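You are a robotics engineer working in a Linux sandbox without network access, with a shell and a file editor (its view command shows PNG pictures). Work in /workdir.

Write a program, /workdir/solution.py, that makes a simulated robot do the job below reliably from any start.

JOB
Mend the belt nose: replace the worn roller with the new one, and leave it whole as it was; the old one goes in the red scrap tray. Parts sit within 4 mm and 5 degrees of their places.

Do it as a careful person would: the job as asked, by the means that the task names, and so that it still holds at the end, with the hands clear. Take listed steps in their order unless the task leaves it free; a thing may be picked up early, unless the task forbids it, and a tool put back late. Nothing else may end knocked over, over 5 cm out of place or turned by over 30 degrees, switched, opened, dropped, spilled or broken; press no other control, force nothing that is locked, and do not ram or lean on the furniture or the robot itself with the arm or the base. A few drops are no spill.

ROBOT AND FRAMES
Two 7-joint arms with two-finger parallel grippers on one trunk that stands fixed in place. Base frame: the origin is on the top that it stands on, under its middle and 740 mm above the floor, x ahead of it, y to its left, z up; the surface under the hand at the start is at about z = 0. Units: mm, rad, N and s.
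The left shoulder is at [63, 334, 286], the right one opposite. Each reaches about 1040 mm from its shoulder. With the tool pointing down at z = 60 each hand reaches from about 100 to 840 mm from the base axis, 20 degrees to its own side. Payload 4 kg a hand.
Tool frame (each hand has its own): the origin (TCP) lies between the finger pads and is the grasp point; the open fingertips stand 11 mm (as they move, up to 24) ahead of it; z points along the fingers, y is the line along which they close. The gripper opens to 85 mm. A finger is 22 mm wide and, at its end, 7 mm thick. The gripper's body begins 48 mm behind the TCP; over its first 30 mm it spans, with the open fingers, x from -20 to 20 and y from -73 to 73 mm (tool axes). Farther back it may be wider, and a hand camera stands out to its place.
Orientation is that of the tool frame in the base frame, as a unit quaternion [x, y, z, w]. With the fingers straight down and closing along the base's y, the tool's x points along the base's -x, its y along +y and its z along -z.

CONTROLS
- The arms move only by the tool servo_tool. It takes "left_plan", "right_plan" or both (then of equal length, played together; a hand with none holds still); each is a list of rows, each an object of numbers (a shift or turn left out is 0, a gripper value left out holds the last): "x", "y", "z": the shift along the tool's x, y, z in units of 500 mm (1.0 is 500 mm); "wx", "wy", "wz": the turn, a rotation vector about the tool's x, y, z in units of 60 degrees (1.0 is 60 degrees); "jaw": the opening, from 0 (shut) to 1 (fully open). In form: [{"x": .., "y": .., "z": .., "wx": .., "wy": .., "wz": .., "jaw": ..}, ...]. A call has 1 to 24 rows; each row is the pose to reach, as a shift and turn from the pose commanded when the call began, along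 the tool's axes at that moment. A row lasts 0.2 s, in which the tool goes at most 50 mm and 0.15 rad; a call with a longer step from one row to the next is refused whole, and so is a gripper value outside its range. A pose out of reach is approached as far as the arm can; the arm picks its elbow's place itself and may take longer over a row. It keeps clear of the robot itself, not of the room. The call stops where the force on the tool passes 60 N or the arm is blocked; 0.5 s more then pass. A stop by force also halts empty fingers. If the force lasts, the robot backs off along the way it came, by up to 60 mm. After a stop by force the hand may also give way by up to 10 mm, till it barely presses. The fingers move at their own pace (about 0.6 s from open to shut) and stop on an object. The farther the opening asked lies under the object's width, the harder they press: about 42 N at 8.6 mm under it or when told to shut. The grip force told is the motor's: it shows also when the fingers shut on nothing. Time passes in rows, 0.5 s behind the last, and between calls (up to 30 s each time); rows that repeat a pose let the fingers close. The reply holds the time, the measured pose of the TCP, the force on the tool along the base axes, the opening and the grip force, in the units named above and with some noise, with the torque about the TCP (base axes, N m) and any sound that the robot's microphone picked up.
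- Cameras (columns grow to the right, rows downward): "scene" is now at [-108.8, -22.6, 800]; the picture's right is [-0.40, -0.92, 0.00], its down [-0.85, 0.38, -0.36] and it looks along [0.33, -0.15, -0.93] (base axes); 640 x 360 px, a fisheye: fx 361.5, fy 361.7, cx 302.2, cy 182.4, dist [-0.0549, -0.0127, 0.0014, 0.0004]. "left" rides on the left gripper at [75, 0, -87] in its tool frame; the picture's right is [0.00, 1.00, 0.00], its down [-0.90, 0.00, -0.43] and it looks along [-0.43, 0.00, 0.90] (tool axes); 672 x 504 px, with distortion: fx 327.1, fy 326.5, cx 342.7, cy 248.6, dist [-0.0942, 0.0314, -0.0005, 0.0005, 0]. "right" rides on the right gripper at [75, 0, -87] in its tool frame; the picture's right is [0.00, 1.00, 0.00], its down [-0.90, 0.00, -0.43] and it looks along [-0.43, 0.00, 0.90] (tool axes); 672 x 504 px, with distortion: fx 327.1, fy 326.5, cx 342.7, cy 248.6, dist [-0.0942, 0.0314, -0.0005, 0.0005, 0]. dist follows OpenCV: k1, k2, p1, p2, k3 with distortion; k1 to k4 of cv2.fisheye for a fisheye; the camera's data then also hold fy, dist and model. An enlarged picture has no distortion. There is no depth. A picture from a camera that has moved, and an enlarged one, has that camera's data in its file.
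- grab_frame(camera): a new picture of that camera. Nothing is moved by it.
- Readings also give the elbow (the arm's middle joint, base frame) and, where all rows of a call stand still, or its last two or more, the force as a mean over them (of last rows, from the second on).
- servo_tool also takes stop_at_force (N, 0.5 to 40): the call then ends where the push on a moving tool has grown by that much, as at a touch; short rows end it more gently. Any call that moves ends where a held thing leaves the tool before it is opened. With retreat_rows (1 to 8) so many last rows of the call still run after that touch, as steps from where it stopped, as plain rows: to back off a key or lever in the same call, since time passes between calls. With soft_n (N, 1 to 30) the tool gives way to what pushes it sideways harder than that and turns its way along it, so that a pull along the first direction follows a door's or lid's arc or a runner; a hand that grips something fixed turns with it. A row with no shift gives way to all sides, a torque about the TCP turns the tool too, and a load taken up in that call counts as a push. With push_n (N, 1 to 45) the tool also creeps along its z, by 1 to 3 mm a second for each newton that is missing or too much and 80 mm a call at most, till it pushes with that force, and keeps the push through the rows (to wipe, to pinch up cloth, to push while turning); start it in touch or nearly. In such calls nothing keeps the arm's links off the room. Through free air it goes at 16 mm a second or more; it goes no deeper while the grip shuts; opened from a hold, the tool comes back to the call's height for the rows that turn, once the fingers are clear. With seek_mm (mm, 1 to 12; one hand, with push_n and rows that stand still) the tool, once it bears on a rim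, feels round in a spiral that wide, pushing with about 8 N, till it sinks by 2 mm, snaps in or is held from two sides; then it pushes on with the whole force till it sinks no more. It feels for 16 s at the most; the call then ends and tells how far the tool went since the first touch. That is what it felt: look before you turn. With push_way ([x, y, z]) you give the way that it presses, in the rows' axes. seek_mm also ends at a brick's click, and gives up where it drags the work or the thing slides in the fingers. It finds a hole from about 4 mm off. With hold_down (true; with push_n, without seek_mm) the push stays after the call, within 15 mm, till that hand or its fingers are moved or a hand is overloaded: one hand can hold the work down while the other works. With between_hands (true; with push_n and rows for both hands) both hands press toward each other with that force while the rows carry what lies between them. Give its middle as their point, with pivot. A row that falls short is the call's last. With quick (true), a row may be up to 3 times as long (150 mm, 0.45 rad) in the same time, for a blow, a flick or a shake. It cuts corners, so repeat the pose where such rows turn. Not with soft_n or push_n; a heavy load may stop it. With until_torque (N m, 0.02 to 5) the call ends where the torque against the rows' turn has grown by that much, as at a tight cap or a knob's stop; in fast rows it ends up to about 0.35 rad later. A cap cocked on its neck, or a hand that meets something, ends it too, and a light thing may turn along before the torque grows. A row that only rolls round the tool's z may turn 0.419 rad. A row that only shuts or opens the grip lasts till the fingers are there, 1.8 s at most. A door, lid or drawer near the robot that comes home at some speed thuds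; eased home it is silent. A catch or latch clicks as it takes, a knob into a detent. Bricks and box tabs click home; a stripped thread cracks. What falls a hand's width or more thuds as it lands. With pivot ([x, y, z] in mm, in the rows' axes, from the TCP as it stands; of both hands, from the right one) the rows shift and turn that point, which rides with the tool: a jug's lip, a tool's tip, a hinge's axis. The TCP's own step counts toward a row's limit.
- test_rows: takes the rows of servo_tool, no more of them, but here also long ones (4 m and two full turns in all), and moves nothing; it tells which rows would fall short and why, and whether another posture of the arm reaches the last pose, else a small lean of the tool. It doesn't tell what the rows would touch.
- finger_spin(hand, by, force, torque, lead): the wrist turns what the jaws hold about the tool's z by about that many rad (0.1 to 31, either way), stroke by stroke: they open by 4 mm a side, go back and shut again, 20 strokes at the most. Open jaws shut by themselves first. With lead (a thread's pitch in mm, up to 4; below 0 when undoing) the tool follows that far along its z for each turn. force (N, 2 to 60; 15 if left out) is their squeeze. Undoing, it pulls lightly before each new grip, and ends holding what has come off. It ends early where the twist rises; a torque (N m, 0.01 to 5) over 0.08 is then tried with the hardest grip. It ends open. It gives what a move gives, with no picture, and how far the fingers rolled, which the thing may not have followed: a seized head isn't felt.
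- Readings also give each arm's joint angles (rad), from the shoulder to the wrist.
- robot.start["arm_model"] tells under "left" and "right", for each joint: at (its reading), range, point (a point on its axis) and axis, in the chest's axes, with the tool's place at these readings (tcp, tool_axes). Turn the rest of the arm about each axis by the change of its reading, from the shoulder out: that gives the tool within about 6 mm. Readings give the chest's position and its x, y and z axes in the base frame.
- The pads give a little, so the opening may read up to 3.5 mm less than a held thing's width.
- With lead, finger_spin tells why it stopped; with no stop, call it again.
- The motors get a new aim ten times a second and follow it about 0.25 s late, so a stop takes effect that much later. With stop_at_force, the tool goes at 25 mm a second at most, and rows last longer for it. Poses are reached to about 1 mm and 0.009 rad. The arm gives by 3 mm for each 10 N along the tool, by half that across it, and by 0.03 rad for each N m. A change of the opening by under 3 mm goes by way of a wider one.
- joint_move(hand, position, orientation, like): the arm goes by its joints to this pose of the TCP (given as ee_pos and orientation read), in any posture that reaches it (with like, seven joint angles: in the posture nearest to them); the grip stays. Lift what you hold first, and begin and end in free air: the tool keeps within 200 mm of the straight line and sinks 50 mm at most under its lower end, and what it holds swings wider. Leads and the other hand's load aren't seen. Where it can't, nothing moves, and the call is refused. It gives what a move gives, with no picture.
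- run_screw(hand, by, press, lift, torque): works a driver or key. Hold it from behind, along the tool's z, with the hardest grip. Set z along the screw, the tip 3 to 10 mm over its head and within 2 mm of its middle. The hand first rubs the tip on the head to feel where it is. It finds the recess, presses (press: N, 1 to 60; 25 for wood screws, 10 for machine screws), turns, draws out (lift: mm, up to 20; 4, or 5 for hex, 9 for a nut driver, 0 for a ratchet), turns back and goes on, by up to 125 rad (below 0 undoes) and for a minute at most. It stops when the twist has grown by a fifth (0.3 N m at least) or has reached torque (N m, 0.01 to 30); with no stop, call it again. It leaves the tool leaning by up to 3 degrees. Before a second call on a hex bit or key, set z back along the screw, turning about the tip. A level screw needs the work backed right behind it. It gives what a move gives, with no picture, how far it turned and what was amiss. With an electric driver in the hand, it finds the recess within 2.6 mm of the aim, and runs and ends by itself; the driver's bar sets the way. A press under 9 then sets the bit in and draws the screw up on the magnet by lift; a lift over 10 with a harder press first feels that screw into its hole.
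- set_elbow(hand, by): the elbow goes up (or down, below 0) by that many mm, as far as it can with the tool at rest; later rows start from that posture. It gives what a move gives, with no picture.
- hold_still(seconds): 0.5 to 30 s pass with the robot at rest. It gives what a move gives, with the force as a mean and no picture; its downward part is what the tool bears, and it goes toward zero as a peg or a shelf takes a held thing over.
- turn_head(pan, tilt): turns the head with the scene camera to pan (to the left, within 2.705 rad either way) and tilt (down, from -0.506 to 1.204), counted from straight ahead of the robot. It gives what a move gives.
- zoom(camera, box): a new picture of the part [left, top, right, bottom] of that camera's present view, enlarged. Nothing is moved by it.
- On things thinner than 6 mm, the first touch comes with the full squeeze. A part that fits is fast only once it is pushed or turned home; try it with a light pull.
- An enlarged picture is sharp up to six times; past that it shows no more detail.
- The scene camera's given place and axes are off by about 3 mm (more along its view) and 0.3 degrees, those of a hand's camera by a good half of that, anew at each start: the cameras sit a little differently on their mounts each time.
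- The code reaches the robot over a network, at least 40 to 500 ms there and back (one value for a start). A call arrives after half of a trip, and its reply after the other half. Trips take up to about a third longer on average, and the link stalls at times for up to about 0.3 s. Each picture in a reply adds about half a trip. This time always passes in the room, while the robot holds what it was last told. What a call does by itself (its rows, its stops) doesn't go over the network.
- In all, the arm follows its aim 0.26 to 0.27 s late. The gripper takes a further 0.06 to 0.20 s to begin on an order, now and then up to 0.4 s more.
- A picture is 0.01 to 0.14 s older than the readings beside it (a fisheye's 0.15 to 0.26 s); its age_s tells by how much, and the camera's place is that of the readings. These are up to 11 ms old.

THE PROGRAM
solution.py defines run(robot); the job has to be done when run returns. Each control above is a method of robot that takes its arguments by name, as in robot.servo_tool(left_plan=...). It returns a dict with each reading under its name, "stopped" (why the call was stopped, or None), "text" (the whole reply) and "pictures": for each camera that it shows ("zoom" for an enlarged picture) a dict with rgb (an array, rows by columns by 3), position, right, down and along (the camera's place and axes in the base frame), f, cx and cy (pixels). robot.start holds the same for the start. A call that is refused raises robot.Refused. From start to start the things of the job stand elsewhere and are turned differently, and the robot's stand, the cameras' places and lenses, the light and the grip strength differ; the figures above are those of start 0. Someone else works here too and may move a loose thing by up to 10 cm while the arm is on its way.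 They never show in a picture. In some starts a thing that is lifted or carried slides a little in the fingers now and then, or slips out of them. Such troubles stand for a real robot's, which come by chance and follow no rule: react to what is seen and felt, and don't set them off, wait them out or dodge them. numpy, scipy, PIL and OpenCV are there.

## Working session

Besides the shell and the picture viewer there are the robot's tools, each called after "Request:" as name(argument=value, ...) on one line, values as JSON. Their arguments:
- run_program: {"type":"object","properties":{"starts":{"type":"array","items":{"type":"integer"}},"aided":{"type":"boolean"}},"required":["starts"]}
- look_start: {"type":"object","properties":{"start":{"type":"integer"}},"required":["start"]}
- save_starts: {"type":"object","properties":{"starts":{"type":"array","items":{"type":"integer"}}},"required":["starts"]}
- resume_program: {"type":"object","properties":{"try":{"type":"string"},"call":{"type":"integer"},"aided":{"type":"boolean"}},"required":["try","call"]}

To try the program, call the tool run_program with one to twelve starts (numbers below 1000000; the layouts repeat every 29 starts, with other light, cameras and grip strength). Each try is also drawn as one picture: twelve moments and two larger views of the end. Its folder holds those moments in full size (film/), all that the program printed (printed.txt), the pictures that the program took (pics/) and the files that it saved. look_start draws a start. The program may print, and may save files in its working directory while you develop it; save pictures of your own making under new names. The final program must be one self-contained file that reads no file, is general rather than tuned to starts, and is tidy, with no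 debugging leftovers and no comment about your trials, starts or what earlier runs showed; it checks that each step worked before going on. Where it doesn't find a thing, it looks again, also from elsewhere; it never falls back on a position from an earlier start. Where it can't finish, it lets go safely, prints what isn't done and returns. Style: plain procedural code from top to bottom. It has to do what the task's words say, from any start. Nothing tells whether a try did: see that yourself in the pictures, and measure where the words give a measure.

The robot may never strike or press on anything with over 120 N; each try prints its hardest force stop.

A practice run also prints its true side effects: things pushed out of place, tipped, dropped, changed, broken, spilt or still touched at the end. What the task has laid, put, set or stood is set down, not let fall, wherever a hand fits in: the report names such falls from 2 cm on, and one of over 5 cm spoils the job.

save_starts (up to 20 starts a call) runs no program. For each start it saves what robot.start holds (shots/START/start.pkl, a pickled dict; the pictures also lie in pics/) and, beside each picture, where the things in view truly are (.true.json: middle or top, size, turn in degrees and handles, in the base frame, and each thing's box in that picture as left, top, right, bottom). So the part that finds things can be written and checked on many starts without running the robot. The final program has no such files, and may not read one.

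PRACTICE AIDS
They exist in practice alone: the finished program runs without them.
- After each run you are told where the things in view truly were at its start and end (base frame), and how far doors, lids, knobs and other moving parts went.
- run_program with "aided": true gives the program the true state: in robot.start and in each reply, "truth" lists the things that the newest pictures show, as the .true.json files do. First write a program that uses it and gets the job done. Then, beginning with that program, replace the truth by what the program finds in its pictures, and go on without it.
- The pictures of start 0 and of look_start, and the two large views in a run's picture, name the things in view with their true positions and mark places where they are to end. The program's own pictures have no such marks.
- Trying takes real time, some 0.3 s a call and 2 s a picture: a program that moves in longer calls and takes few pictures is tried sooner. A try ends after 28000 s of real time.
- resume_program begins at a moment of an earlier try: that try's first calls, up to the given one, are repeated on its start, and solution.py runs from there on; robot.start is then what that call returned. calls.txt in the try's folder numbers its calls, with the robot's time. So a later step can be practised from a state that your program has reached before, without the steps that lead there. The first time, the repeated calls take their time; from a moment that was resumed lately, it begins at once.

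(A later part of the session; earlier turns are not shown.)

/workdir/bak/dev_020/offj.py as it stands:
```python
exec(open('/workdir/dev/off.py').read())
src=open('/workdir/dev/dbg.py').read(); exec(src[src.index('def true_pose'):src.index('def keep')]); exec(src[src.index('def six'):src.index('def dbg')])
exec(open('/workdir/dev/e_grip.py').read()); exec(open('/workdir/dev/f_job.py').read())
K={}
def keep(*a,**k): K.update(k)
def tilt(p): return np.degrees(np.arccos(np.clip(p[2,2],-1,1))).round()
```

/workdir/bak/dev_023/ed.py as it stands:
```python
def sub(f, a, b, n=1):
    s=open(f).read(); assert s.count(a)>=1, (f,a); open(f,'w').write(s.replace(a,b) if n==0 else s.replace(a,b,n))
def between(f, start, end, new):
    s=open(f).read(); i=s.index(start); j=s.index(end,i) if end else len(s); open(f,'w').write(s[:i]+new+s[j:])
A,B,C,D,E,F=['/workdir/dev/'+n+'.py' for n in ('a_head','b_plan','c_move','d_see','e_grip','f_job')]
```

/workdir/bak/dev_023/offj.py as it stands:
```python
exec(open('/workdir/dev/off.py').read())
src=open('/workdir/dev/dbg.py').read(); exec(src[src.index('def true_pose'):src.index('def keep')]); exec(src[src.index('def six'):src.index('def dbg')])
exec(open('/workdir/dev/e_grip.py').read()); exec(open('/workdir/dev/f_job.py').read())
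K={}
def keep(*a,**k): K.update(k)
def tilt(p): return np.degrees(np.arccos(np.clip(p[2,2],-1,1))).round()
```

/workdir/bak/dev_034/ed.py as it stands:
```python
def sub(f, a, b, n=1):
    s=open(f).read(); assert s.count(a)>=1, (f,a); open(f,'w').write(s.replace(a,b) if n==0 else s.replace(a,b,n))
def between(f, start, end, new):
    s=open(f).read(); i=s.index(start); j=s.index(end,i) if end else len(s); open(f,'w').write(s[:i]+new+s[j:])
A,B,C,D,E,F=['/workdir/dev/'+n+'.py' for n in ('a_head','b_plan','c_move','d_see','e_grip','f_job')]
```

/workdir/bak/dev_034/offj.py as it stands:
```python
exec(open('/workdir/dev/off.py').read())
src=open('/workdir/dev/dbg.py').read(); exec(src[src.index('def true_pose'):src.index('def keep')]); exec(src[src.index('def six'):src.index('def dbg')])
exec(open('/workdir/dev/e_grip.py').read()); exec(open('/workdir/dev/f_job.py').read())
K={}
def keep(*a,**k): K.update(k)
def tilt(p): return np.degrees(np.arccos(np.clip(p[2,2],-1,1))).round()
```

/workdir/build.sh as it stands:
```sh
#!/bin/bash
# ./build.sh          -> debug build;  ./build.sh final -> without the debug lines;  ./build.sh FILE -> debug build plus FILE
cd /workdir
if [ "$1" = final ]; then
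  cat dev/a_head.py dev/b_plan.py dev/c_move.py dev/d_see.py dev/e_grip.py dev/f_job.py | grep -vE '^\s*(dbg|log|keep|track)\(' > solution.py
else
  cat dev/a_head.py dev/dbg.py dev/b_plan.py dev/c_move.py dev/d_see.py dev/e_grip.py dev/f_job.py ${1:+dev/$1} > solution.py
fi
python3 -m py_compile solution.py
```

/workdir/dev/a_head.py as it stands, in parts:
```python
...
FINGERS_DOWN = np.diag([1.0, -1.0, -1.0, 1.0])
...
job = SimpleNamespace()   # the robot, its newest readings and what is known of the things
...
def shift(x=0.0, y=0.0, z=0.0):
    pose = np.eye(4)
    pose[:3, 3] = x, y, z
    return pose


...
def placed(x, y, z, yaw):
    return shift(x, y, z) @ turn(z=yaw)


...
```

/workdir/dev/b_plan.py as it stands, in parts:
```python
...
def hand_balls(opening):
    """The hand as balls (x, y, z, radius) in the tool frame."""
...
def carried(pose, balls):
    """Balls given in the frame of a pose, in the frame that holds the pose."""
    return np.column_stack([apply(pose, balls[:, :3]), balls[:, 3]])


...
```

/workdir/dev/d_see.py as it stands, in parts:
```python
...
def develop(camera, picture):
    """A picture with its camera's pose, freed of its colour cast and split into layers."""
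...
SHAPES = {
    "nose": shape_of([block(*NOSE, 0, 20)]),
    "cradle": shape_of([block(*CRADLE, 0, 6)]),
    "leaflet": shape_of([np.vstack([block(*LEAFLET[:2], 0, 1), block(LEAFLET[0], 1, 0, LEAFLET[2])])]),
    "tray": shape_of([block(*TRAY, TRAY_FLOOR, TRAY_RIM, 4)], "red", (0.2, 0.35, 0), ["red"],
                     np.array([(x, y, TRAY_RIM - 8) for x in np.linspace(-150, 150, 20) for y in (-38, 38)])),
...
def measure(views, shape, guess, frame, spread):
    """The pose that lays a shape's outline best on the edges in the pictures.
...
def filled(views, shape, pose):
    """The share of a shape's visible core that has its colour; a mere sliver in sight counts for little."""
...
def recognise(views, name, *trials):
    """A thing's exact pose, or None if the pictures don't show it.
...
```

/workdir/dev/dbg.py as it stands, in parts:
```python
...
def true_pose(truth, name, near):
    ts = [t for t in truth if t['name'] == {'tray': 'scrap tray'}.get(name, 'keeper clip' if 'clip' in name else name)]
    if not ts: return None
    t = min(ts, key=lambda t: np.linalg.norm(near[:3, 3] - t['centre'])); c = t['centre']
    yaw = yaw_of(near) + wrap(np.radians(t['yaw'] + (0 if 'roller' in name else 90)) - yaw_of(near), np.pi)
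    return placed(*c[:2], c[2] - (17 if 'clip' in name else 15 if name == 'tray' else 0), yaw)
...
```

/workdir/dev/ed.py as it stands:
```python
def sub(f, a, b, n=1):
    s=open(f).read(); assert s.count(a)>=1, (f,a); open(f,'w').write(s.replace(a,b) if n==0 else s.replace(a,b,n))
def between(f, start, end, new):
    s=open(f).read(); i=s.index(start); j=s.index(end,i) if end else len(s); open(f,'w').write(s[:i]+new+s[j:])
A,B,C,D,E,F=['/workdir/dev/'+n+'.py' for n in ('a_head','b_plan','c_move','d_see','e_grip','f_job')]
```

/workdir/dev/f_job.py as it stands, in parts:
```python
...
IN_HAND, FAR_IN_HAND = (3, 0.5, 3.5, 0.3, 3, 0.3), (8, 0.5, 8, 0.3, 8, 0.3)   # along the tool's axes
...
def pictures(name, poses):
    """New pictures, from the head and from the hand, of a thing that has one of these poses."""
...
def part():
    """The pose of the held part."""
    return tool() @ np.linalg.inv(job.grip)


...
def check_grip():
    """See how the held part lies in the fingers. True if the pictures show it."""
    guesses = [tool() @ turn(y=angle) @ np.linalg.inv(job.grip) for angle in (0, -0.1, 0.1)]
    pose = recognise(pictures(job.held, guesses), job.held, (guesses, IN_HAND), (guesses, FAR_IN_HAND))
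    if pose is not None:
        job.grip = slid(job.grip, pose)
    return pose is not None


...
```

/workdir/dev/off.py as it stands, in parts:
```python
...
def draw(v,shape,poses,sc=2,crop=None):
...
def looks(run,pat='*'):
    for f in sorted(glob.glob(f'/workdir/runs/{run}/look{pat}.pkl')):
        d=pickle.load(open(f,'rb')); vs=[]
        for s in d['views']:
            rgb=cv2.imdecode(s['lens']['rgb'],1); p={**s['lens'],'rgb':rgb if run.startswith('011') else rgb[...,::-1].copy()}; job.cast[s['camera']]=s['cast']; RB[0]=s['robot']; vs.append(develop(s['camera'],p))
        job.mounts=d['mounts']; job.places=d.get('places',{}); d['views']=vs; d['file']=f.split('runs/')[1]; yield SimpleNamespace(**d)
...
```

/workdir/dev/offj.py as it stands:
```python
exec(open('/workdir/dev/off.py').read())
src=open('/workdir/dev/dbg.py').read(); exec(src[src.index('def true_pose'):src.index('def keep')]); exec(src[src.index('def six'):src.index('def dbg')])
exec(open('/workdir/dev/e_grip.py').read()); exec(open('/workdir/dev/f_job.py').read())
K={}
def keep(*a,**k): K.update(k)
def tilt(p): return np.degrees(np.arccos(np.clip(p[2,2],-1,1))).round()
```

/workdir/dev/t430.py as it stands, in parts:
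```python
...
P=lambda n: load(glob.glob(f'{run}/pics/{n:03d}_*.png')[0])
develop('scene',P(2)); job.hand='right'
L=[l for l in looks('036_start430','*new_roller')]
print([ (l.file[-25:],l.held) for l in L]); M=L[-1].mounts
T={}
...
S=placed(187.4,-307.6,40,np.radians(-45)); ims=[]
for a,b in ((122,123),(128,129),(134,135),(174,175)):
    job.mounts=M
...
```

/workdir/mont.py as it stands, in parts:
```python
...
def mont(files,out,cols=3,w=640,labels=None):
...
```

View /tmp/m1.png

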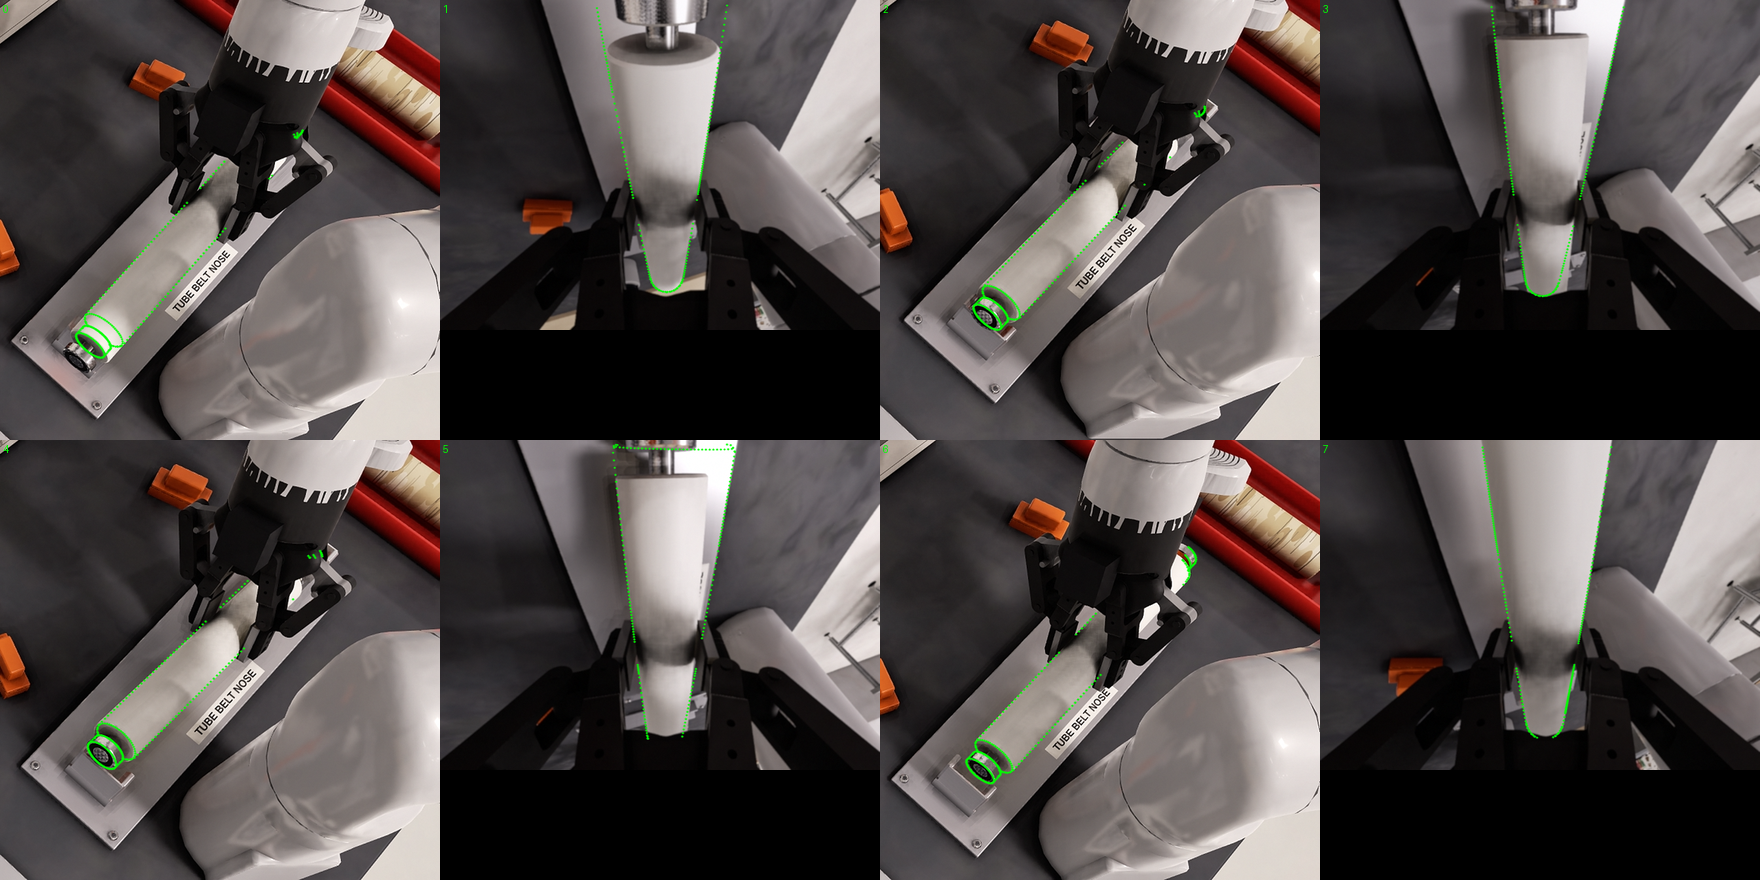

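```bash
cd /workdir && cat > dev/t430b.py <<'E'
src=open('/workdir/dev/t430.py').read(); exec(src[:src.index('for a,b in')])
R0=placed(26,-196,18,np.radians(45+90)); print([t for t in L[0].truth if t['name']==NEW][0]); R0=true_pose(L[0].truth,NEW,L[0].pose)
for a,b,base,w,held in ((108,109,R0,48,None),(122,123,None,36,NEW),(128,129,None,36,NEW)):
    job.mounts=M
    h=develop('right',P(b)); T['t']=h.pose@np.linalg.inv(CAM); balls=carried(T['t'],hand_balls(w))
    s=develop('scene',P(a)); h.robot=s.robot=np.vstack([balls,carried(T['t'],np.array([(0,0,-z,50.) for z in range(300,500,30)]))])
    B=base if base is not None else shift(z=T['t'][2,3]-13-40)@S
    print('tool',six(np.linalg.inv(B)@T['t']@np.linalg.inv(FINGERS_DOWN)))
    res=[]
    for x in range(-96,97,8):
        g=B@shift(x)
        pose,sup=measure([s,h],SHAPES[NEW],g,T['t'] if held else B,(3,1,4,.3,4,.3) if held else (3,8,1,0,.2,4))
        res.append((sup[:3].mean()+filled([s,h],SHAPES[NEW],pose)/4,pose,sup,x))
    res.sort(key=lambda r:-r[0])
    for r in res[:6]: print('  ',r[3],err(B,r[1]),(r[2][:3]*100).astype(int),round(r[0],2))
    best=res[0][1]
    ims+=[draw(s,SHAPES[NEW],[best,B],1),draw(h,SHAPES[NEW],[best,B],1)]
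mont(ims,'/tmp/m1.png',4,440)
E
OMP_NUM_THREADS=1 python3 dev/t430b.py
```

```text
[('look05_fit_new_roller.pkl', None), ('look23_fit_new_roller.pkl', None), ('look24_fit_new_roller.pkl', 'new roller'), ('look25_fit_new_roller.pkl', None), ('look26_fit_new_roller.pkl', None)]
{'name': 'new roller', 'centre': [26.0, -196.0, 18.0], 'size': [268.0, 36.0, 36.0], 'yaw': -135.0, 'tilt': 0, 'foot_top_z': [0.0, 36.0]}
tool [ 18.5  17.   55.1 -16.   15.8  -2. ]
   0 [ 0.5  0.7 -1.2  0.  -0.4  0.5] [88 93 85] 1.14
   8 [ 0.6  0.8 -1.2 -0.  -0.3  0.5] [87 94 85] 1.14
   -8 [ 0.6  0.7 -1.2  0.  -0.3  0.5] [87 93 85] 1.14
   16 [ 8.5  1.4  0.5 -0.   0.2  0.3] [51 88 76] 0.97
   24 [16.2  1.4  0.7 -0.   0.3  0.3] [33 81 60] 0.83
   80 [77.6  1.7  0.1 -0.   0.   0.4] [ 5 85 58] 0.74
tool [  4.3   4.2  13.  -15.9  20.   -2.7]
   -40 [-34.2   0.4  -0.7  -0.    0.1   0.7] [86 87 87] 1.1
   -32 [-34.3   0.4  -0.6   0.    0.2   0.7] [87 85 86] 1.1
   -16 [-17.4   0.8   0.5  -0.    0.7   0.6] [55 73 63] 0.87
   -24 [-24.9   0.7   0.2   0.    0.3   0.8] [55 70 66] 0.87
   -48 [-42.7   0.4   0.2   0.    0.4   0.6] [46 62 57] 0.78
   8 [6.1 1.1 0.1 0.  0.6 0.6] [39 69 51] 0.75
tool [ 26.8   3.7  13.  -15.6  20.7  -1.7]
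   8 [ 5.6  0.8  3.3 -0.   1.7 -0.8] [82 83 83] 1.06
   0 [ 0.6  1.3  7.4 -0.1  4.  -1. ] [67 84 82] 1.01
   16 [12.8  0.7  3.9  0.   2.2 -0.8] [72 81 76] 1.0
   24 [15.1  0.7  3.8 -0.1  2.3 -0.8] [66 77 71] 0.94
   32 [28.5  0.6  4.8 -0.2  3.5 -0.8] [45 73 58] 0.81
   -16 [-13.4   1.    1.8   0.    0.4  -0.7] [45 56 58] 0.76
```

View /tmp/m1.png

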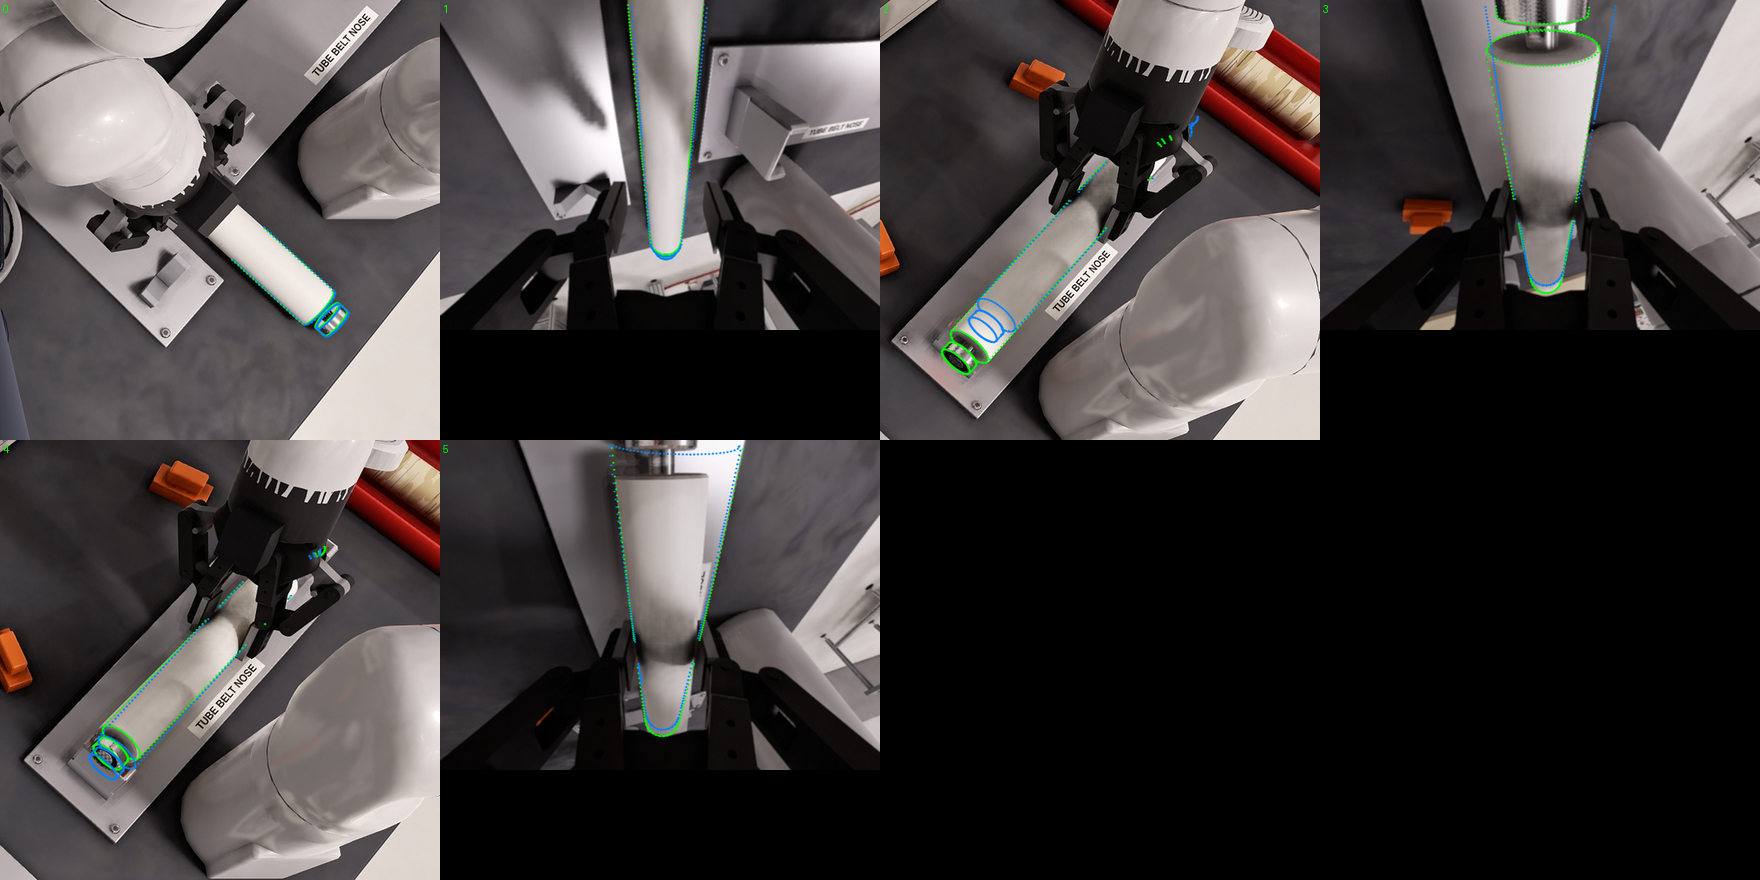

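```bash
cd /workdir && cat > dev/t430c.py <<'E'
# in-hand fit of the new roller from guesses that are off along its axis
src=open('/workdir/dev/t430.py').read(); exec(src[:src.index('for a,b in')])
from multiprocessing import Pool
job.mounts=M
h=develop('right',P(123)); t0=h.pose@np.linalg.inv(CAM); balls=carried(t0,hand_balls(36))
s=develop('scene',P(122)); h.robot=s.robot=np.vstack([balls,carried(t0,np.array([(0,0,-z,50.) for z in range(300,500,30)]))])
B=shift(z=t0[2,3]-13-40)@S
def go(views,t,truth,x):
    T['t']=t; job.held=NEW; job.grip=np.linalg.inv(truth@shift(x))@t; globals()['pictures']=lambda *a: views
    c=time.time(); ok=check_grip(); return x,int(ok),round(float(err(truth,part())[0]),1),round(time.time()-c,1)
def mine(x): job.mounts=M; return go([s,h],t0,B@shift(-34.2,.4,-.6),x)
def one(run):
    for L in looks(run,'*new_roller'):
        if L.held==NEW and L.support[:3].min()>.8:
            return run,[go(L.views,L.tool,L.pose,x) for x in (-45,-30,30,45)]
with Pool(2) as p:
    print(p.map(mine,[32,33,34,35,36,37]))
    R=[r for r in p.map(one,[r.split('/')[-1] for r in sorted(glob.glob('/workdir/runs/025*'))]) if r]
for r in R: print(*r)
A=np.array([r[1] for r in R]).reshape(-1,4); print('right',(abs(A[:,2])<2.5).sum(),'of',len(A),'wrong taken',((abs(A[:,2])>=2.5)&(A[:,1]>0)).sum(),'cpu',A[:,3].mean())
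E
time OMP_NUM_THREADS=1 timeout 570 python3 dev/t430c.py; sed -n 330,362p dev/d_see.py
```

```text
[('look05_fit_new_roller.pkl', None), ('look23_fit_new_roller.pkl', None), ('look24_fit_new_roller.pkl', 'new roller'), ('look25_fit_new_roller.pkl', None), ('look26_fit_new_roller.pkl', None)]
[(32, 1, 9.3, 7.3), (33, 1, 9.6, 6.9), (34, 1, 17.5, 6.1), (35, 1, 18.0, 6.7), (36, 1, 9.3, 6.8), (37, 1, 9.3, 6.1)]
025_start273 [(-45, 0, -45.0, 9.3), (-30, 1, -11.5, 8.1), (30, 1, -0.1, 7.1), (45, 1, -0.1, 6.4)]
025_start274 [(-45, 0, -45.0, 8.6), (-30, 0, -30.0, 10.5), (30, 1, -0.2, 10.8), (45, 1, -0.3, 10.6)]
025_start275 [(-45, 0, -45.0, 9.0), (-30, 0, -30.0, 7.9), (30, 1, -0.3, 7.7), (45, 1, -0.2, 6.2)]
025_start290 [(-45, 0, -45.0, 7.0), (-30, 1, -12.1, 8.2), (30, 1, 0.0, 10.0), (45, 1, -0.5, 10.6)]
025_start291 [(-45, 0, -45.0, 11.7), (-30, 1, -11.2, 11.4), (30, 1, 7.4, 5.2), (45, 1, -0.1, 9.9)]
025_start292 [(-45, 0, -45.0, 8.7), (-30, 0, -30.0, 8.5), (30, 1, -0.1, 9.3), (45, 1, 0.0, 9.0)]
025_start293 [(-45, 0, -45.0, 12.4), (-30, 0, -30.0, 12.4), (30, 1, 0.0, 10.5), (45, 1, 9.5, 9.2)]
025_start294 [(-45, 0, -45.0, 11.4), (-30, 0, -30.0, 10.6), (30, 1, -0.1, 8.5), (45, 1, 0.1, 11.5)]
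025_start296 [(-45, 0, -45.0, 8.2), (-30, 0, -30.0, 10.1), (30, 1, -0.0, 9.9), (45, 1, -0.1, 9.9)]
025_start299 [(-45, 0, -45.0, 8.7), (-30, 1, -11.6, 8.7), (30, 1, -0.0, 10.1), (45, 1, 0.0, 11.8)]
025_start300 [(-45, 0, -45.0, 12.1), (-30, 1, -17.0, 10.4), (30, 1, 7.2, 4.2), (45, 1, -0.0, 9.0)]
025_start301 [(-45, 0, -45.0, 10.9), (-30, 1, -12.0, 11.6), (30, 1, 7.3, 10.2), (45, 1, 7.3, 10.0)]
right 19 of 48 wrong taken 11 cpu 9.458333333333334


def recognise(views, name, *trials):
    """A thing's exact pose, or None if the pictures don't show it.

    Each trial is a list of guesses and their spread; a later trial has to fit clearly better.
    """
    def fit(guess, spread):
        frame = tool() if name == job.held else placed(*guess[:3, 3], yaw_of(guess))
        pose, support = measure(views, shape, guess, frame, spread)
        fill = filled(views, shape, pose)
        return SimpleNamespace(pose=pose, support=support[:3], fill=fill,
                               merit=support[:3][needed > 0].mean() + fill / 4)

    views, shape = [view for view in views if view], SHAPES[name]
    pose, to_beat = None, 0
    for guesses, spread in trials:
        needed = np.sign(spread[:3]) * shape.needed
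        best = max((fit(guess, spread) for guess in guesses), key=lambda one: one.merit)
        if name == NEW and spread[0]:
            # The drum's end and the bearing's two faces are easily taken for one another.
            best = max((fit(best.pose @ shift(x), np.multiply(spread, (0.25, 1, 0.6, 1, 0.6, 1)))
                        for x in (0, -8, 8, -16, 16)), key=lambda one: one.merit)
        keep("fit " + name, views, name=name, guess=guesses[0], trials=trials, spread=spread, pose=best.pose, support=best.support, fill=best.fill, taken=(best.support >= needed).all() and best.fill > 0.6 and best.merit > to_beat)
        if (best.support >= needed).all() and best.fill > 0.6 and best.merit > to_beat:
            pose, to_beat = best.pose, best.merit + 0.06
        if to_beat > 1.12:
            break
    return pose


def covered(poses, origin, points):
    """For a clip in each pose: which of the rays from an origin through these points meet it."""
real	4m21.708s
user	8m2.323s
sys	0m1.213s
```

```bash
cd /workdir && python3 - <<'E'
exec(open('dev/ed.py').read())
sub(F,'''    pose = recognise(pictures(job.held, guesses), job.held, (guesses, IN_HAND), (guesses, FAR_IN_HAND))
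''','''    trials = [(guesses, IN_HAND), (guesses, FAR_IN_HAND)]
    if job.held == NEW:
        trials.append(([part() @ shift(x) for x in (-56, -40, -24, 24, 40, 56)], IN_HAND))
    pose = recognise(pictures(job.held, guesses), job.held, *trials)
''')
E
(OMP_NUM_THREADS=1 python3 dev/t430c.py; OMP_NUM_THREADS=1 python3 dev/theld.py new_roller 020,023,025,032 2 2>&1 | cut -c1-60,100-200) > /tmp/t.txt 2>&1; cat /tmp/t.txt
```

```text
Still running in the background as job /tmp/bash_jobs.1000/30b8af56dca4 (pid 9271).
```

```bash
cat /tmp/t.txt
```

```text
[('look05_fit_new_roller.pkl', None), ('look23_fit_new_roller.pkl', None), ('look24_fit_new_roller.pkl', 'new roller'), ('look25_fit_new_roller.pkl', None), ('look26_fit_new_roller.pkl', None)]
[(32, 1, -0.0, 15.4), (33, 1, -0.0, 15.5), (34, 1, -0.0, 14.5), (35, 1, -0.1, 15.2), (36, 1, -0.0, 16.5), (37, 1, -0.0, 16.2)]
025_start273 [(-45, 1, -0.1, 22.9), (-30, 1, 0.0, 21.2), (30, 1, -0.1, 11.2), (45, 1, -0.1, 11.1)]
025_start274 [(-45, 1, 0.1, 16.2), (-30, 1, -0.0, 18.7), (30, 1, -0.2, 8.5), (45, 1, -0.3, 10.6)]
025_start275 [(-45, 1, -0.1, 24.3), (-30, 1, -0.1, 20.3), (30, 1, -0.3, 10.6), (45, 1, -0.2, 11.3)]
025_start290 [(-45, 1, 0.1, 16.6), (-30, 1, 0.1, 13.8), (30, 1, 0.0, 7.9), (45, 1, 0.1, 14.9)]
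025_start291 [(-45, 1, -0.0, 18.2), (-30, 1, -0.0, 17.2), (30, 1, 7.4, 4.9), (45, 1, -0.1, 9.2)]
025_start292 [(-45, 1, 0.1, 15.4), (-30, 1, -0.0, 14.2), (30, 1, -0.1, 10.0), (45, 1, 0.0, 8.4)]
025_start293 [(-45, 1, -0.0, 19.0), (-30, 1, -0.0, 18.9), (30, 1, 0.0, 10.0), (45, 1, 0.1, 16.2)]
025_start294 [(-45, 1, 0.1, 19.1), (-30, 1, 0.1, 14.5), (30, 1, -0.1, 7.9), (45, 1, 0.1, 8.8)]
025_start296 [(-45, 1, -0.0, 12.5), (-30, 1, -0.1, 11.9), (30, 1, -0.0, 8.5), (45, 1, -0.1, 9.0)]
025_start299 [(-45, 1, -0.1, 10.5), (-30, 1, -0.1, 9.1), (30, 1, -0.0, 5.3), (45, 1, 0.0, 5.5)]
025_start300 [(-45, 1, -0.0, 14.0), (-30, 1, 0.1, 12.7), (30, 1, 7.2, 2.8), (45, 1, -0.0, 5.9)]
025_start301 [(-45, 1, 0.0, 9.5), (-30, 1, -0.1, 8.8), (30, 1, -0.1, 8.6), (45, 1, 7.3, 5.4)]
right 45 of 48 wrong taken 3 cpu 12.333333333333334
020_start179/look22_ True [-0.8 -0.2 -0.4 -0.1] [ 8.9 0.6 -23 90 85] 0.98 2.4
020_start179/look23_ True [-0.1 -0. -0.5 0.7] [6.4 2.7 4.5 1 82] 0.98 8.6
020_start179/look24_ True [-0.1 0.1 -0.5 2.2] [11.3 4.5 4.7 49 54] 0.87 8.0
020_start179/look25_ True [-0.1 0.1 -0.5 2.2] [12.2 8.2 13.2 49 54] 0.87 9.4
020_start179/look26_ True [ 0.2 -0.8 -1.3 3. ] [-1. 8.3 13.429 34] 0.82 10.0
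020_start179/look27_ True [ 0.2 -0.8 -1.3 3. ] [14.2 15.3 213 29 34] 0.82 11.4
020_start179/look28_ True [ 0.3 -0.4 -0.9 -0.1] [ 4.4 0.6 257 89 93] 0.94 4.4
020_start179/look29_ True [ 0.3 -0.4 -0.9 -0.1] [ 0.3 0.2 -097 89 93] 0.94 5.0
020_start180/look21_ True [ 0.1 -0.6 -1.1 1.2] [-11.6 0.3 -05 86] 0.84 2.3
020_start180/look22_ True [ 0.1 -0.2 -0.7 -0.7] [ 6. -1.3 -287 90 86] 0.87 2.5
020_start180/look23_ True [ 0.1 -0.2 -0.7 -0.7] [ 0.2 0.5 -17 90 86] 0.87 2.5
023_start234/look21_ True [-0.8 -0.2 -0.6 1.2] [-0.8 -0.1 -090 91] 0.88 2.8
032_start228/look29_ True [-2.5 0. -0.5 -0.4] [-2.5 0.9 -0.18 76] 0.75 15.9
032_start228/look30_ True [-2.5 0. -0.5 -0.4] [-2.5 0.9 -0.18 76] 0.75 18.3
032_start257/look39_ True [ 6.4 0.1 -0. -0. ] [ 6.5 -0.3 -0.88 80] 0.87 14.7
032_start257/look40_ True [ 6.4 0.1 -0. -0. ] [ 4.6 -0.4 -0.88 80] 0.87 16.8
032_start257/look41_ True [ 4.3 -0.2 -1.3 -1.8] [-1.1 -0.7 06 64] 0.75 19.6
032_start257/look42_ True [ 4.3 -0.2 -1.3 -1.8] [-1. -0.6 -06 64] 0.75 18.1
032_start257/look43_ True [-0.6 0.4 1. -1.9] [-0.7 -0.1 0.9 81 85] 0.73 15.4
032_start257/look44_ True [-0.6 0.4 1. -1.9] [-0.6 -0.1 0.8 81 85] 0.73 15.1
032_start257/look45_ True [-0.5 -0.1 -0. -2.3] [ 3.1 -0.6 -090 88] 0.62 14.3
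032_start257/look46_ True [-0.5 -0.1 -0. -2.3] [-0.4 -0.6 -090 88] 0.62 14.5
032_start257/look47_ True [-1.1 -0.2 -1. 0.3] [-1. -0.7 -1. 85] 0.91 2.5
63 mean [ 0.  -0.1 -0.6 -0. ] rms [1.55, 0.35, 0.8, 0.99] me, 0.58, 0.77, 0.32] cpu 6.212698412698412
```

```bash
cd /workdir && ./build.sh final && awk 'length>120' solution.py; diff bak/final_035.py solution.py
```

```text
1256c1256,1259
<     pose = recognise(pictures(job.held, guesses), job.held, (guesses, IN_HAND), (guesses, FAR_IN_HAND))
---
>     trials = [(guesses, IN_HAND), (guesses, FAR_IN_HAND)]
>     if job.held == NEW:
>         trials.append(([part() @ shift(x) for x in (-56, -40, -24, 24, 40, 56)], IN_HAND))
>     pose = recognise(pictures(job.held, guesses), job.held, *trials)
```

Request:
run_program(starts=[493,494,495,496,497,498,499,500,501,502,503,504], aided=false)

```text
start 493: the program ran to its end; ended at 323 s after 148 calls; force stops 0; side effects: none; picture: runs/037_start493/film.png
truly, at the start (base frame, mm): new roller middle [50.0, -178.0, 18.0], turned -124.0 degrees; keeper clip middle [94.0, -214.0, 71.0], turned -45.0 degrees; keeper clip middle [281.0, -401.0, 71.0], turned -45.0 degrees; worn roller middle [187.0, -308.0, 40.0], turned -45.0 degrees; red scrap tray top [393.0, -491.0, 4.0], turned -45.0 degrees; leaflet middle [318.0, -26.0, 133.0], turned -34.0 degrees; scrap tray middle [393.0, -491.0, 15.0], turned -45.0 degrees
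truly, at the end (base frame, mm): new roller middle [187.0, -307.0, 40.0], turned 135.0 degrees; keeper clip middle [94.0, -214.0, 71.0], turned -45.0 degrees; keeper clip middle [281.0, -401.0, 71.0], turned -45.0 degrees; worn roller middle [393.0, -490.0, 22.0], turned -135.0 degrees; red scrap tray top [393.0, -491.0, 4.0], turned -45.0 degrees; leaflet middle [318.0, -26.0, 133.0], turned -34.0 degrees; scrap tray middle [393.0, -491.0, 15.0], turned -45.0 degrees
The belt nose is mended and the worn roller is in the scrap tray.

start 494: the program ran to its end; ended at 308 s after 144 calls; force stops 0; side effects: none; picture: runs/037_start494/film.png
truly, at the start (base frame, mm): new roller middle [189.0, -156.0, 18.0], turned 155.0 degrees; keeper clip middle [94.0, -214.0, 71.0], turned -45.0 degrees; keeper clip middle [281.0, -401.0, 71.0], turned -45.0 degrees; worn roller middle [187.0, -308.0, 40.0], turned -45.0 degrees; red scrap tray top [393.0, -491.0, 4.0], turned -45.0 degrees; leaflet middle [380.0, -68.0, 133.0], turned -45.0 degrees; scrap tray middle [393.0, -491.0, 15.0], turned -45.0 degrees
truly, at the end (base frame, mm): new roller middle [187.0, -306.0, 40.0], turned 135.0 degrees; keeper clip middle [94.0, -214.0, 71.0], turned -45.0 degrees; keeper clip middle [281.0, -401.0, 71.0], turned -45.0 degrees; worn roller middle [394.0, -490.0, 22.0], turned -135.0 degrees; red scrap tray top [393.0, -491.0, 4.0], turned -45.0 degrees; leaflet middle [380.0, -68.0, 133.0], turned -45.0 degrees; scrap tray middle [393.0, -491.0, 15.0], turned -45.0 degrees
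The belt nose is mended and the worn roller is in the scrap tray.

start 495: the program ran to its end; ended at 346 s after 157 calls; force stops 0; side effects: none; picture: runs/037_start495/film.png
truly, at the start (base frame, mm): new roller middle [40.0, -202.0, 18.0], turned -127.0 degrees; keeper clip middle [94.0, -214.0, 71.0], turned -45.0 degrees; keeper clip middle [281.0, -401.0, 71.0], turned -45.0 degrees; worn roller middle [187.0, -308.0, 40.0], turned -45.0 degrees; red scrap tray top [393.0, -491.0, 4.0], turned -45.0 degrees; scrap tray middle [393.0, -491.0, 15.0], turned -45.0 degrees; leaflet middle [357.0, -126.0, 133.0], turned -46.0 degrees
truly, at the end (base frame, mm): new roller middle [187.0, -308.0, 40.0], turned 135.0 degrees; keeper clip middle [94.0, -214.0, 71.0], turned -45.0 degrees; keeper clip middle [281.0, -401.0, 71.0], turned -45.0 degrees; worn roller middle [393.0, -490.0, 22.0], turned -134.0 degrees; red scrap tray top [393.0, -491.0, 4.0], turned -45.0 degrees; scrap tray middle [393.0, -491.0, 15.0], turned -45.0 degrees; leaflet middle [357.0, -126.0, 133.0], turned -46.0 degrees
The belt nose is mended and the worn roller is in the scrap tray.

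start 496: the program ran to its end; ended at 306 s after 145 calls; force stops 0; side effects: none; picture: runs/037_start496/film.png
truly, at the start (base frame, mm): new roller middle [9.0, -188.0, 18.0], turned 43.0 degrees; keeper clip middle [94.0, -214.0, 71.0], turned -45.0 degrees; keeper clip middle [281.0, -401.0, 71.0], turned -45.0 degrees; worn roller middle [187.0, -308.0, 40.0], turned -45.0 degrees; red scrap tray top [393.0, -491.0, 4.0], turned -45.0 degrees; scrap tray middle [393.0, -491.0, 15.0], turned -45.0 degrees; leaflet middle [286.0, -38.0, 133.0], turned -44.0 degrees
truly, at the end (base frame, mm): new roller middle [188.0, -308.0, 40.0], turned -45.0 degrees; keeper clip middle [94.0, -214.0, 71.0], turned -45.0 degrees; keeper clip middle [281.0, -401.0, 71.0], turned -45.0 degrees; worn roller middle [393.0, -489.0, 22.0], turned -135.0 degrees; red scrap tray top [393.0, -491.0, 4.0], turned -45.0 degrees; scrap tray middle [393.0, -491.0, 15.0], turned -45.0 degrees; leaflet middle [286.0, -38.0, 133.0], turned -44.0 degrees
The belt nose is mended and the worn roller is in the scrap tray.

start 497: the program ran to its end; ended at 410 s after 192 calls; force stops 0; side effects: none; picture: runs/037_start497/film.png
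truly, at the start (base frame, mm): new roller middle [18.0, -110.0, 30.0], turned 45.0 degrees; keeper clip middle [94.0, -214.0, 71.0], turned -45.0 degrees; keeper clip middle [281.0, -401.0, 71.0], turned -45.0 degrees; worn roller middle [187.0, -308.0, 40.0], turned -45.0 degrees; red scrap tray top [392.0, -491.0, 4.0], turned -45.0 degrees; leaflet middle [428.0, -66.0, 133.0], turned -50.0 degrees; scrap tray middle [392.0, -491.0, 15.0], turned -45.0 degrees
truly, at the end (base frame, mm): new roller middle [188.0, -308.0, 40.0], turned -45.0 degrees; keeper clip middle [94.0, -214.0, 71.0], turned 135.0 degrees; keeper clip middle [281.0, -401.0, 71.0], turned -45.0 degrees; worn roller middle [392.0, -491.0, 22.0], turned -135.0 degrees; red scrap tray top [392.0, -491.0, 4.0], turned -45.0 degrees; leaflet middle [428.0, -66.0, 133.0], turned -50.0 degrees; scrap tray middle [392.0, -491.0, 15.0], turned -45.0 degrees
The belt nose is mended and the worn roller is in the scrap tray.

start 498: the program ran to its end; ended at 295 s after 148 calls; force stops 0; side effects: none; picture: runs/037_start498/film.png
truly, at the start (base frame, mm): new roller middle [37.0, -91.0, 30.0], turned -135.0 degrees; keeper clip middle [94.0, -214.0, 71.0], turned -45.0 degrees; keeper clip middle [281.0, -401.0, 71.0], turned -45.0 degrees; worn roller middle [187.0, -308.0, 40.0], turned -45.0 degrees; red scrap tray top [393.0, -491.0, 4.0], turned -45.0 degrees; leaflet middle [460.0, -106.0, 133.0], turned -40.0 degrees; scrap tray middle [393.0, -491.0, 15.0], turned -45.0 degrees
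truly, at the end (base frame, mm): new roller middle [187.0, -307.0, 40.0], turned -45.0 degrees; keeper clip middle [94.0, -214.0, 71.0], turned -45.0 degrees; keeper clip middle [281.0, -401.0, 71.0], turned -45.0 degrees; worn roller middle [395.0, -489.0, 22.0], turned -135.0 degrees; red scrap tray top [393.0, -491.0, 4.0], turned -45.0 degrees; leaflet middle [460.0, -106.0, 133.0], turned -40.0 degrees; scrap tray middle [393.0, -491.0, 15.0], turned -45.0 degrees
The belt nose is mended and the worn roller is in the scrap tray.

start 499: the program ran to its end; ended at 279 s after 147 calls; force stops 0; side effects: none; picture: runs/037_start499/film.png
truly, at the start (base frame, mm): new roller middle [66.0, -167.0, 18.0], turned -147.0 degrees; keeper clip middle [94.0, -214.0, 71.0], turned -45.0 degrees; keeper clip middle [281.0, -401.0, 71.0], turned -45.0 degrees; worn roller middle [187.0, -308.0, 40.0], turned -45.0 degrees; red scrap tray top [392.0, -491.0, 4.0], turned -45.0 degrees; leaflet middle [428.0, -96.0, 133.0], turned -41.0 degrees; scrap tray middle [392.0, -491.0, 15.0], turned -45.0 degrees
truly, at the end (base frame, mm): new roller middle [187.0, -306.0, 40.0], turned 135.0 degrees; keeper clip middle [94.0, -214.0, 71.0], turned -45.0 degrees; keeper clip middle [281.0, -401.0, 71.0], turned -45.0 degrees; worn roller middle [393.0, -490.0, 22.0], turned -134.0 degrees; red scrap tray top [392.0, -491.0, 4.0], turned -45.0 degrees; leaflet middle [428.0, -96.0, 133.0], turned -41.0 degrees; scrap tray middle [392.0, -491.0, 15.0], turned -45.0 degrees
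The belt nose is mended and the worn roller is in the scrap tray.

start 500: the program ran to its end; ended at 293 s after 151 calls; force stops 0; side effects: none; picture: runs/037_start500/film.png
truly, at the start (base frame, mm): new roller middle [18.0, -110.0, 30.0], turned 45.0 degrees; keeper clip middle [94.0, -214.0, 71.0], turned -45.0 degrees; keeper clip middle [281.0, -401.0, 71.0], turned -45.0 degrees; worn roller middle [187.0, -308.0, 40.0], turned -45.0 degrees; red scrap tray top [392.0, -491.0, 4.0], turned -45.0 degrees; leaflet middle [435.0, -70.0, 133.0], turned -39.0 degrees; scrap tray middle [392.0, -491.0, 15.0], turned -45.0 degrees
truly, at the end (base frame, mm): new roller middle [187.0, -307.0, 40.0], turned -45.0 degrees; keeper clip middle [94.0, -214.0, 71.0], turned -45.0 degrees; keeper clip middle [281.0, -401.0, 71.0], turned -45.0 degrees; worn roller middle [394.0, -489.0, 22.0], turned -135.0 degrees; red scrap tray top [392.0, -491.0, 4.0], turned -45.0 degrees; leaflet middle [435.0, -70.0, 133.0], turned -39.0 degrees; scrap tray middle [392.0, -491.0, 15.0], turned -45.0 degrees
The belt nose is mended and the worn roller is in the scrap tray.

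start 501: the program ran to its end; ended at 371 s after 169 calls; force stops 0; side effects: none; picture: runs/037_start501/film.png
truly, at the start (base frame, mm): new roller middle [18.0, -110.0, 30.0], turned 45.0 degrees; keeper clip middle [94.0, -214.0, 71.0], turned -45.0 degrees; keeper clip middle [281.0, -401.0, 71.0], turned -45.0 degrees; worn roller middle [187.0, -308.0, 40.0], turned -45.0 degrees; red scrap tray top [392.0, -491.0, 4.0], turned -45.0 degrees; scrap tray middle [392.0, -491.0, 15.0], turned -45.0 degrees; leaflet middle [367.0, -42.0, 133.0], turned -37.0 degrees
truly, at the end (base frame, mm): new roller middle [188.0, -307.0, 40.0], turned -45.0 degrees; keeper clip middle [94.0, -214.0, 71.0], turned -45.0 degrees; keeper clip middle [281.0, -401.0, 71.0], turned -45.0 degrees; worn roller middle [393.0, -488.0, 22.0], turned -134.0 degrees; red scrap tray top [392.0, -491.0, 4.0], turned -45.0 degrees; scrap tray middle [392.0, -491.0, 15.0], turned -45.0 degrees; leaflet middle [367.0, -42.0, 133.0], turned -37.0 degrees
The belt nose is mended and the worn roller is in the scrap tray.

start 502: the program ran to its end; ended at 275 s after 146 calls; force stops 0; side effects: none; picture: runs/037_start502/film.png
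truly, at the start (base frame, mm): new roller middle [33.0, -209.0, 18.0], turned -131.0 degrees; keeper clip middle [94.0, -214.0, 71.0], turned -45.0 degrees; keeper clip middle [281.0, -401.0, 71.0], turned -45.0 degrees; worn roller middle [187.0, -308.0, 40.0], turned -45.0 degrees; red scrap tray top [393.0, -491.0, 4.0], turned -45.0 degrees; leaflet middle [470.0, -107.0, 133.0], turned -43.0 degrees; scrap tray middle [393.0, -491.0, 15.0], turned -45.0 degrees
truly, at the end (base frame, mm): new roller middle [187.0, -307.0, 40.0], turned 135.0 degrees; keeper clip middle [94.0, -214.0, 71.0], turned -45.0 degrees; keeper clip middle [281.0, -401.0, 71.0], turned -45.0 degrees; worn roller middle [394.0, -492.0, 22.0], turned -134.0 degrees; red scrap tray top [393.0, -491.0, 4.0], turned -45.0 degrees; leaflet middle [470.0, -107.0, 133.0], turned -43.0 degrees; scrap tray middle [393.0, -491.0, 15.0], turned -45.0 degrees
The belt nose is mended and the worn roller is in the scrap tray.

start 503: the program ran to its end; ended at 387 s after 168 calls; force stops 0; side effects: none; picture: runs/037_start503/film.png
truly, at the start (base frame, mm): new roller middle [18.0, -110.0, 30.0], turned 45.0 degrees; keeper clip middle [94.0, -214.0, 71.0], turned -45.0 degrees; keeper clip middle [281.0, -401.0, 71.0], turned -45.0 degrees; worn roller middle [187.0, -308.0, 40.0], turned -45.0 degrees; red scrap tray top [392.0, -491.0, 4.0], turned -45.0 degrees; leaflet middle [357.0, -55.0, 133.0], turned -38.0 degrees; scrap tray middle [392.0, -491.0, 15.0], turned -45.0 degrees
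truly, at the end (base frame, mm): new roller middle [187.0, -309.0, 40.0], turned -45.0 degrees; keeper clip middle [94.0, -214.0, 71.0], turned -45.0 degrees; keeper clip middle [281.0, -401.0, 71.0], turned -45.0 degrees; worn roller middle [392.0, -489.0, 22.0], turned -134.0 degrees; red scrap tray top [392.0, -491.0, 4.0], turned -45.0 degrees; leaflet middle [357.0, -55.0, 133.0], turned -38.0 degrees; scrap tray middle [392.0, -491.0, 15.0], turned -45.0 degrees
The belt nose is mended and the worn roller is in the scrap tray.

start 504: the program ran to its end; ended at 284 s after 143 calls; force stops 0; side effects: none; picture: runs/037_start504/film.png
truly, at the start (base frame, mm): new roller middle [385.0, 477.0, 30.0], turned -45.0 degrees; keeper clip middle [281.0, 401.0, 71.0], turned -135.0 degrees; keeper clip middle [94.0, 214.0, 71.0], turned -135.0 degrees; worn roller middle [187.0, 308.0, 40.0], turned -135.0 degrees; red scrap tray top [253.0, 225.0, 4.0], turned 133.0 degrees; leaflet middle [492.0, 141.0, 133.0], turned -123.0 degrees; scrap tray middle [253.0, 225.0, 15.0], turned 133.0 degrees
truly, at the end (base frame, mm): new roller middle [188.0, 307.0, 40.0], turned -135.0 degrees; keeper clip middle [281.0, 401.0, 71.0], turned -135.0 degrees; keeper clip middle [94.0, 214.0, 71.0], turned -135.0 degrees; worn roller middle [253.0, 223.0, 22.0], turned -137.0 degrees; red scrap tray top [253.0, 225.0, 4.0], turned 133.0 degrees; leaflet middle [492.0, 141.0, 133.0], turned -123.0 degrees; scrap tray middle [253.0, 225.0, 15.0], turned 133.0 degrees
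The belt nose is mended and the worn roller is in the scrap tray.
```

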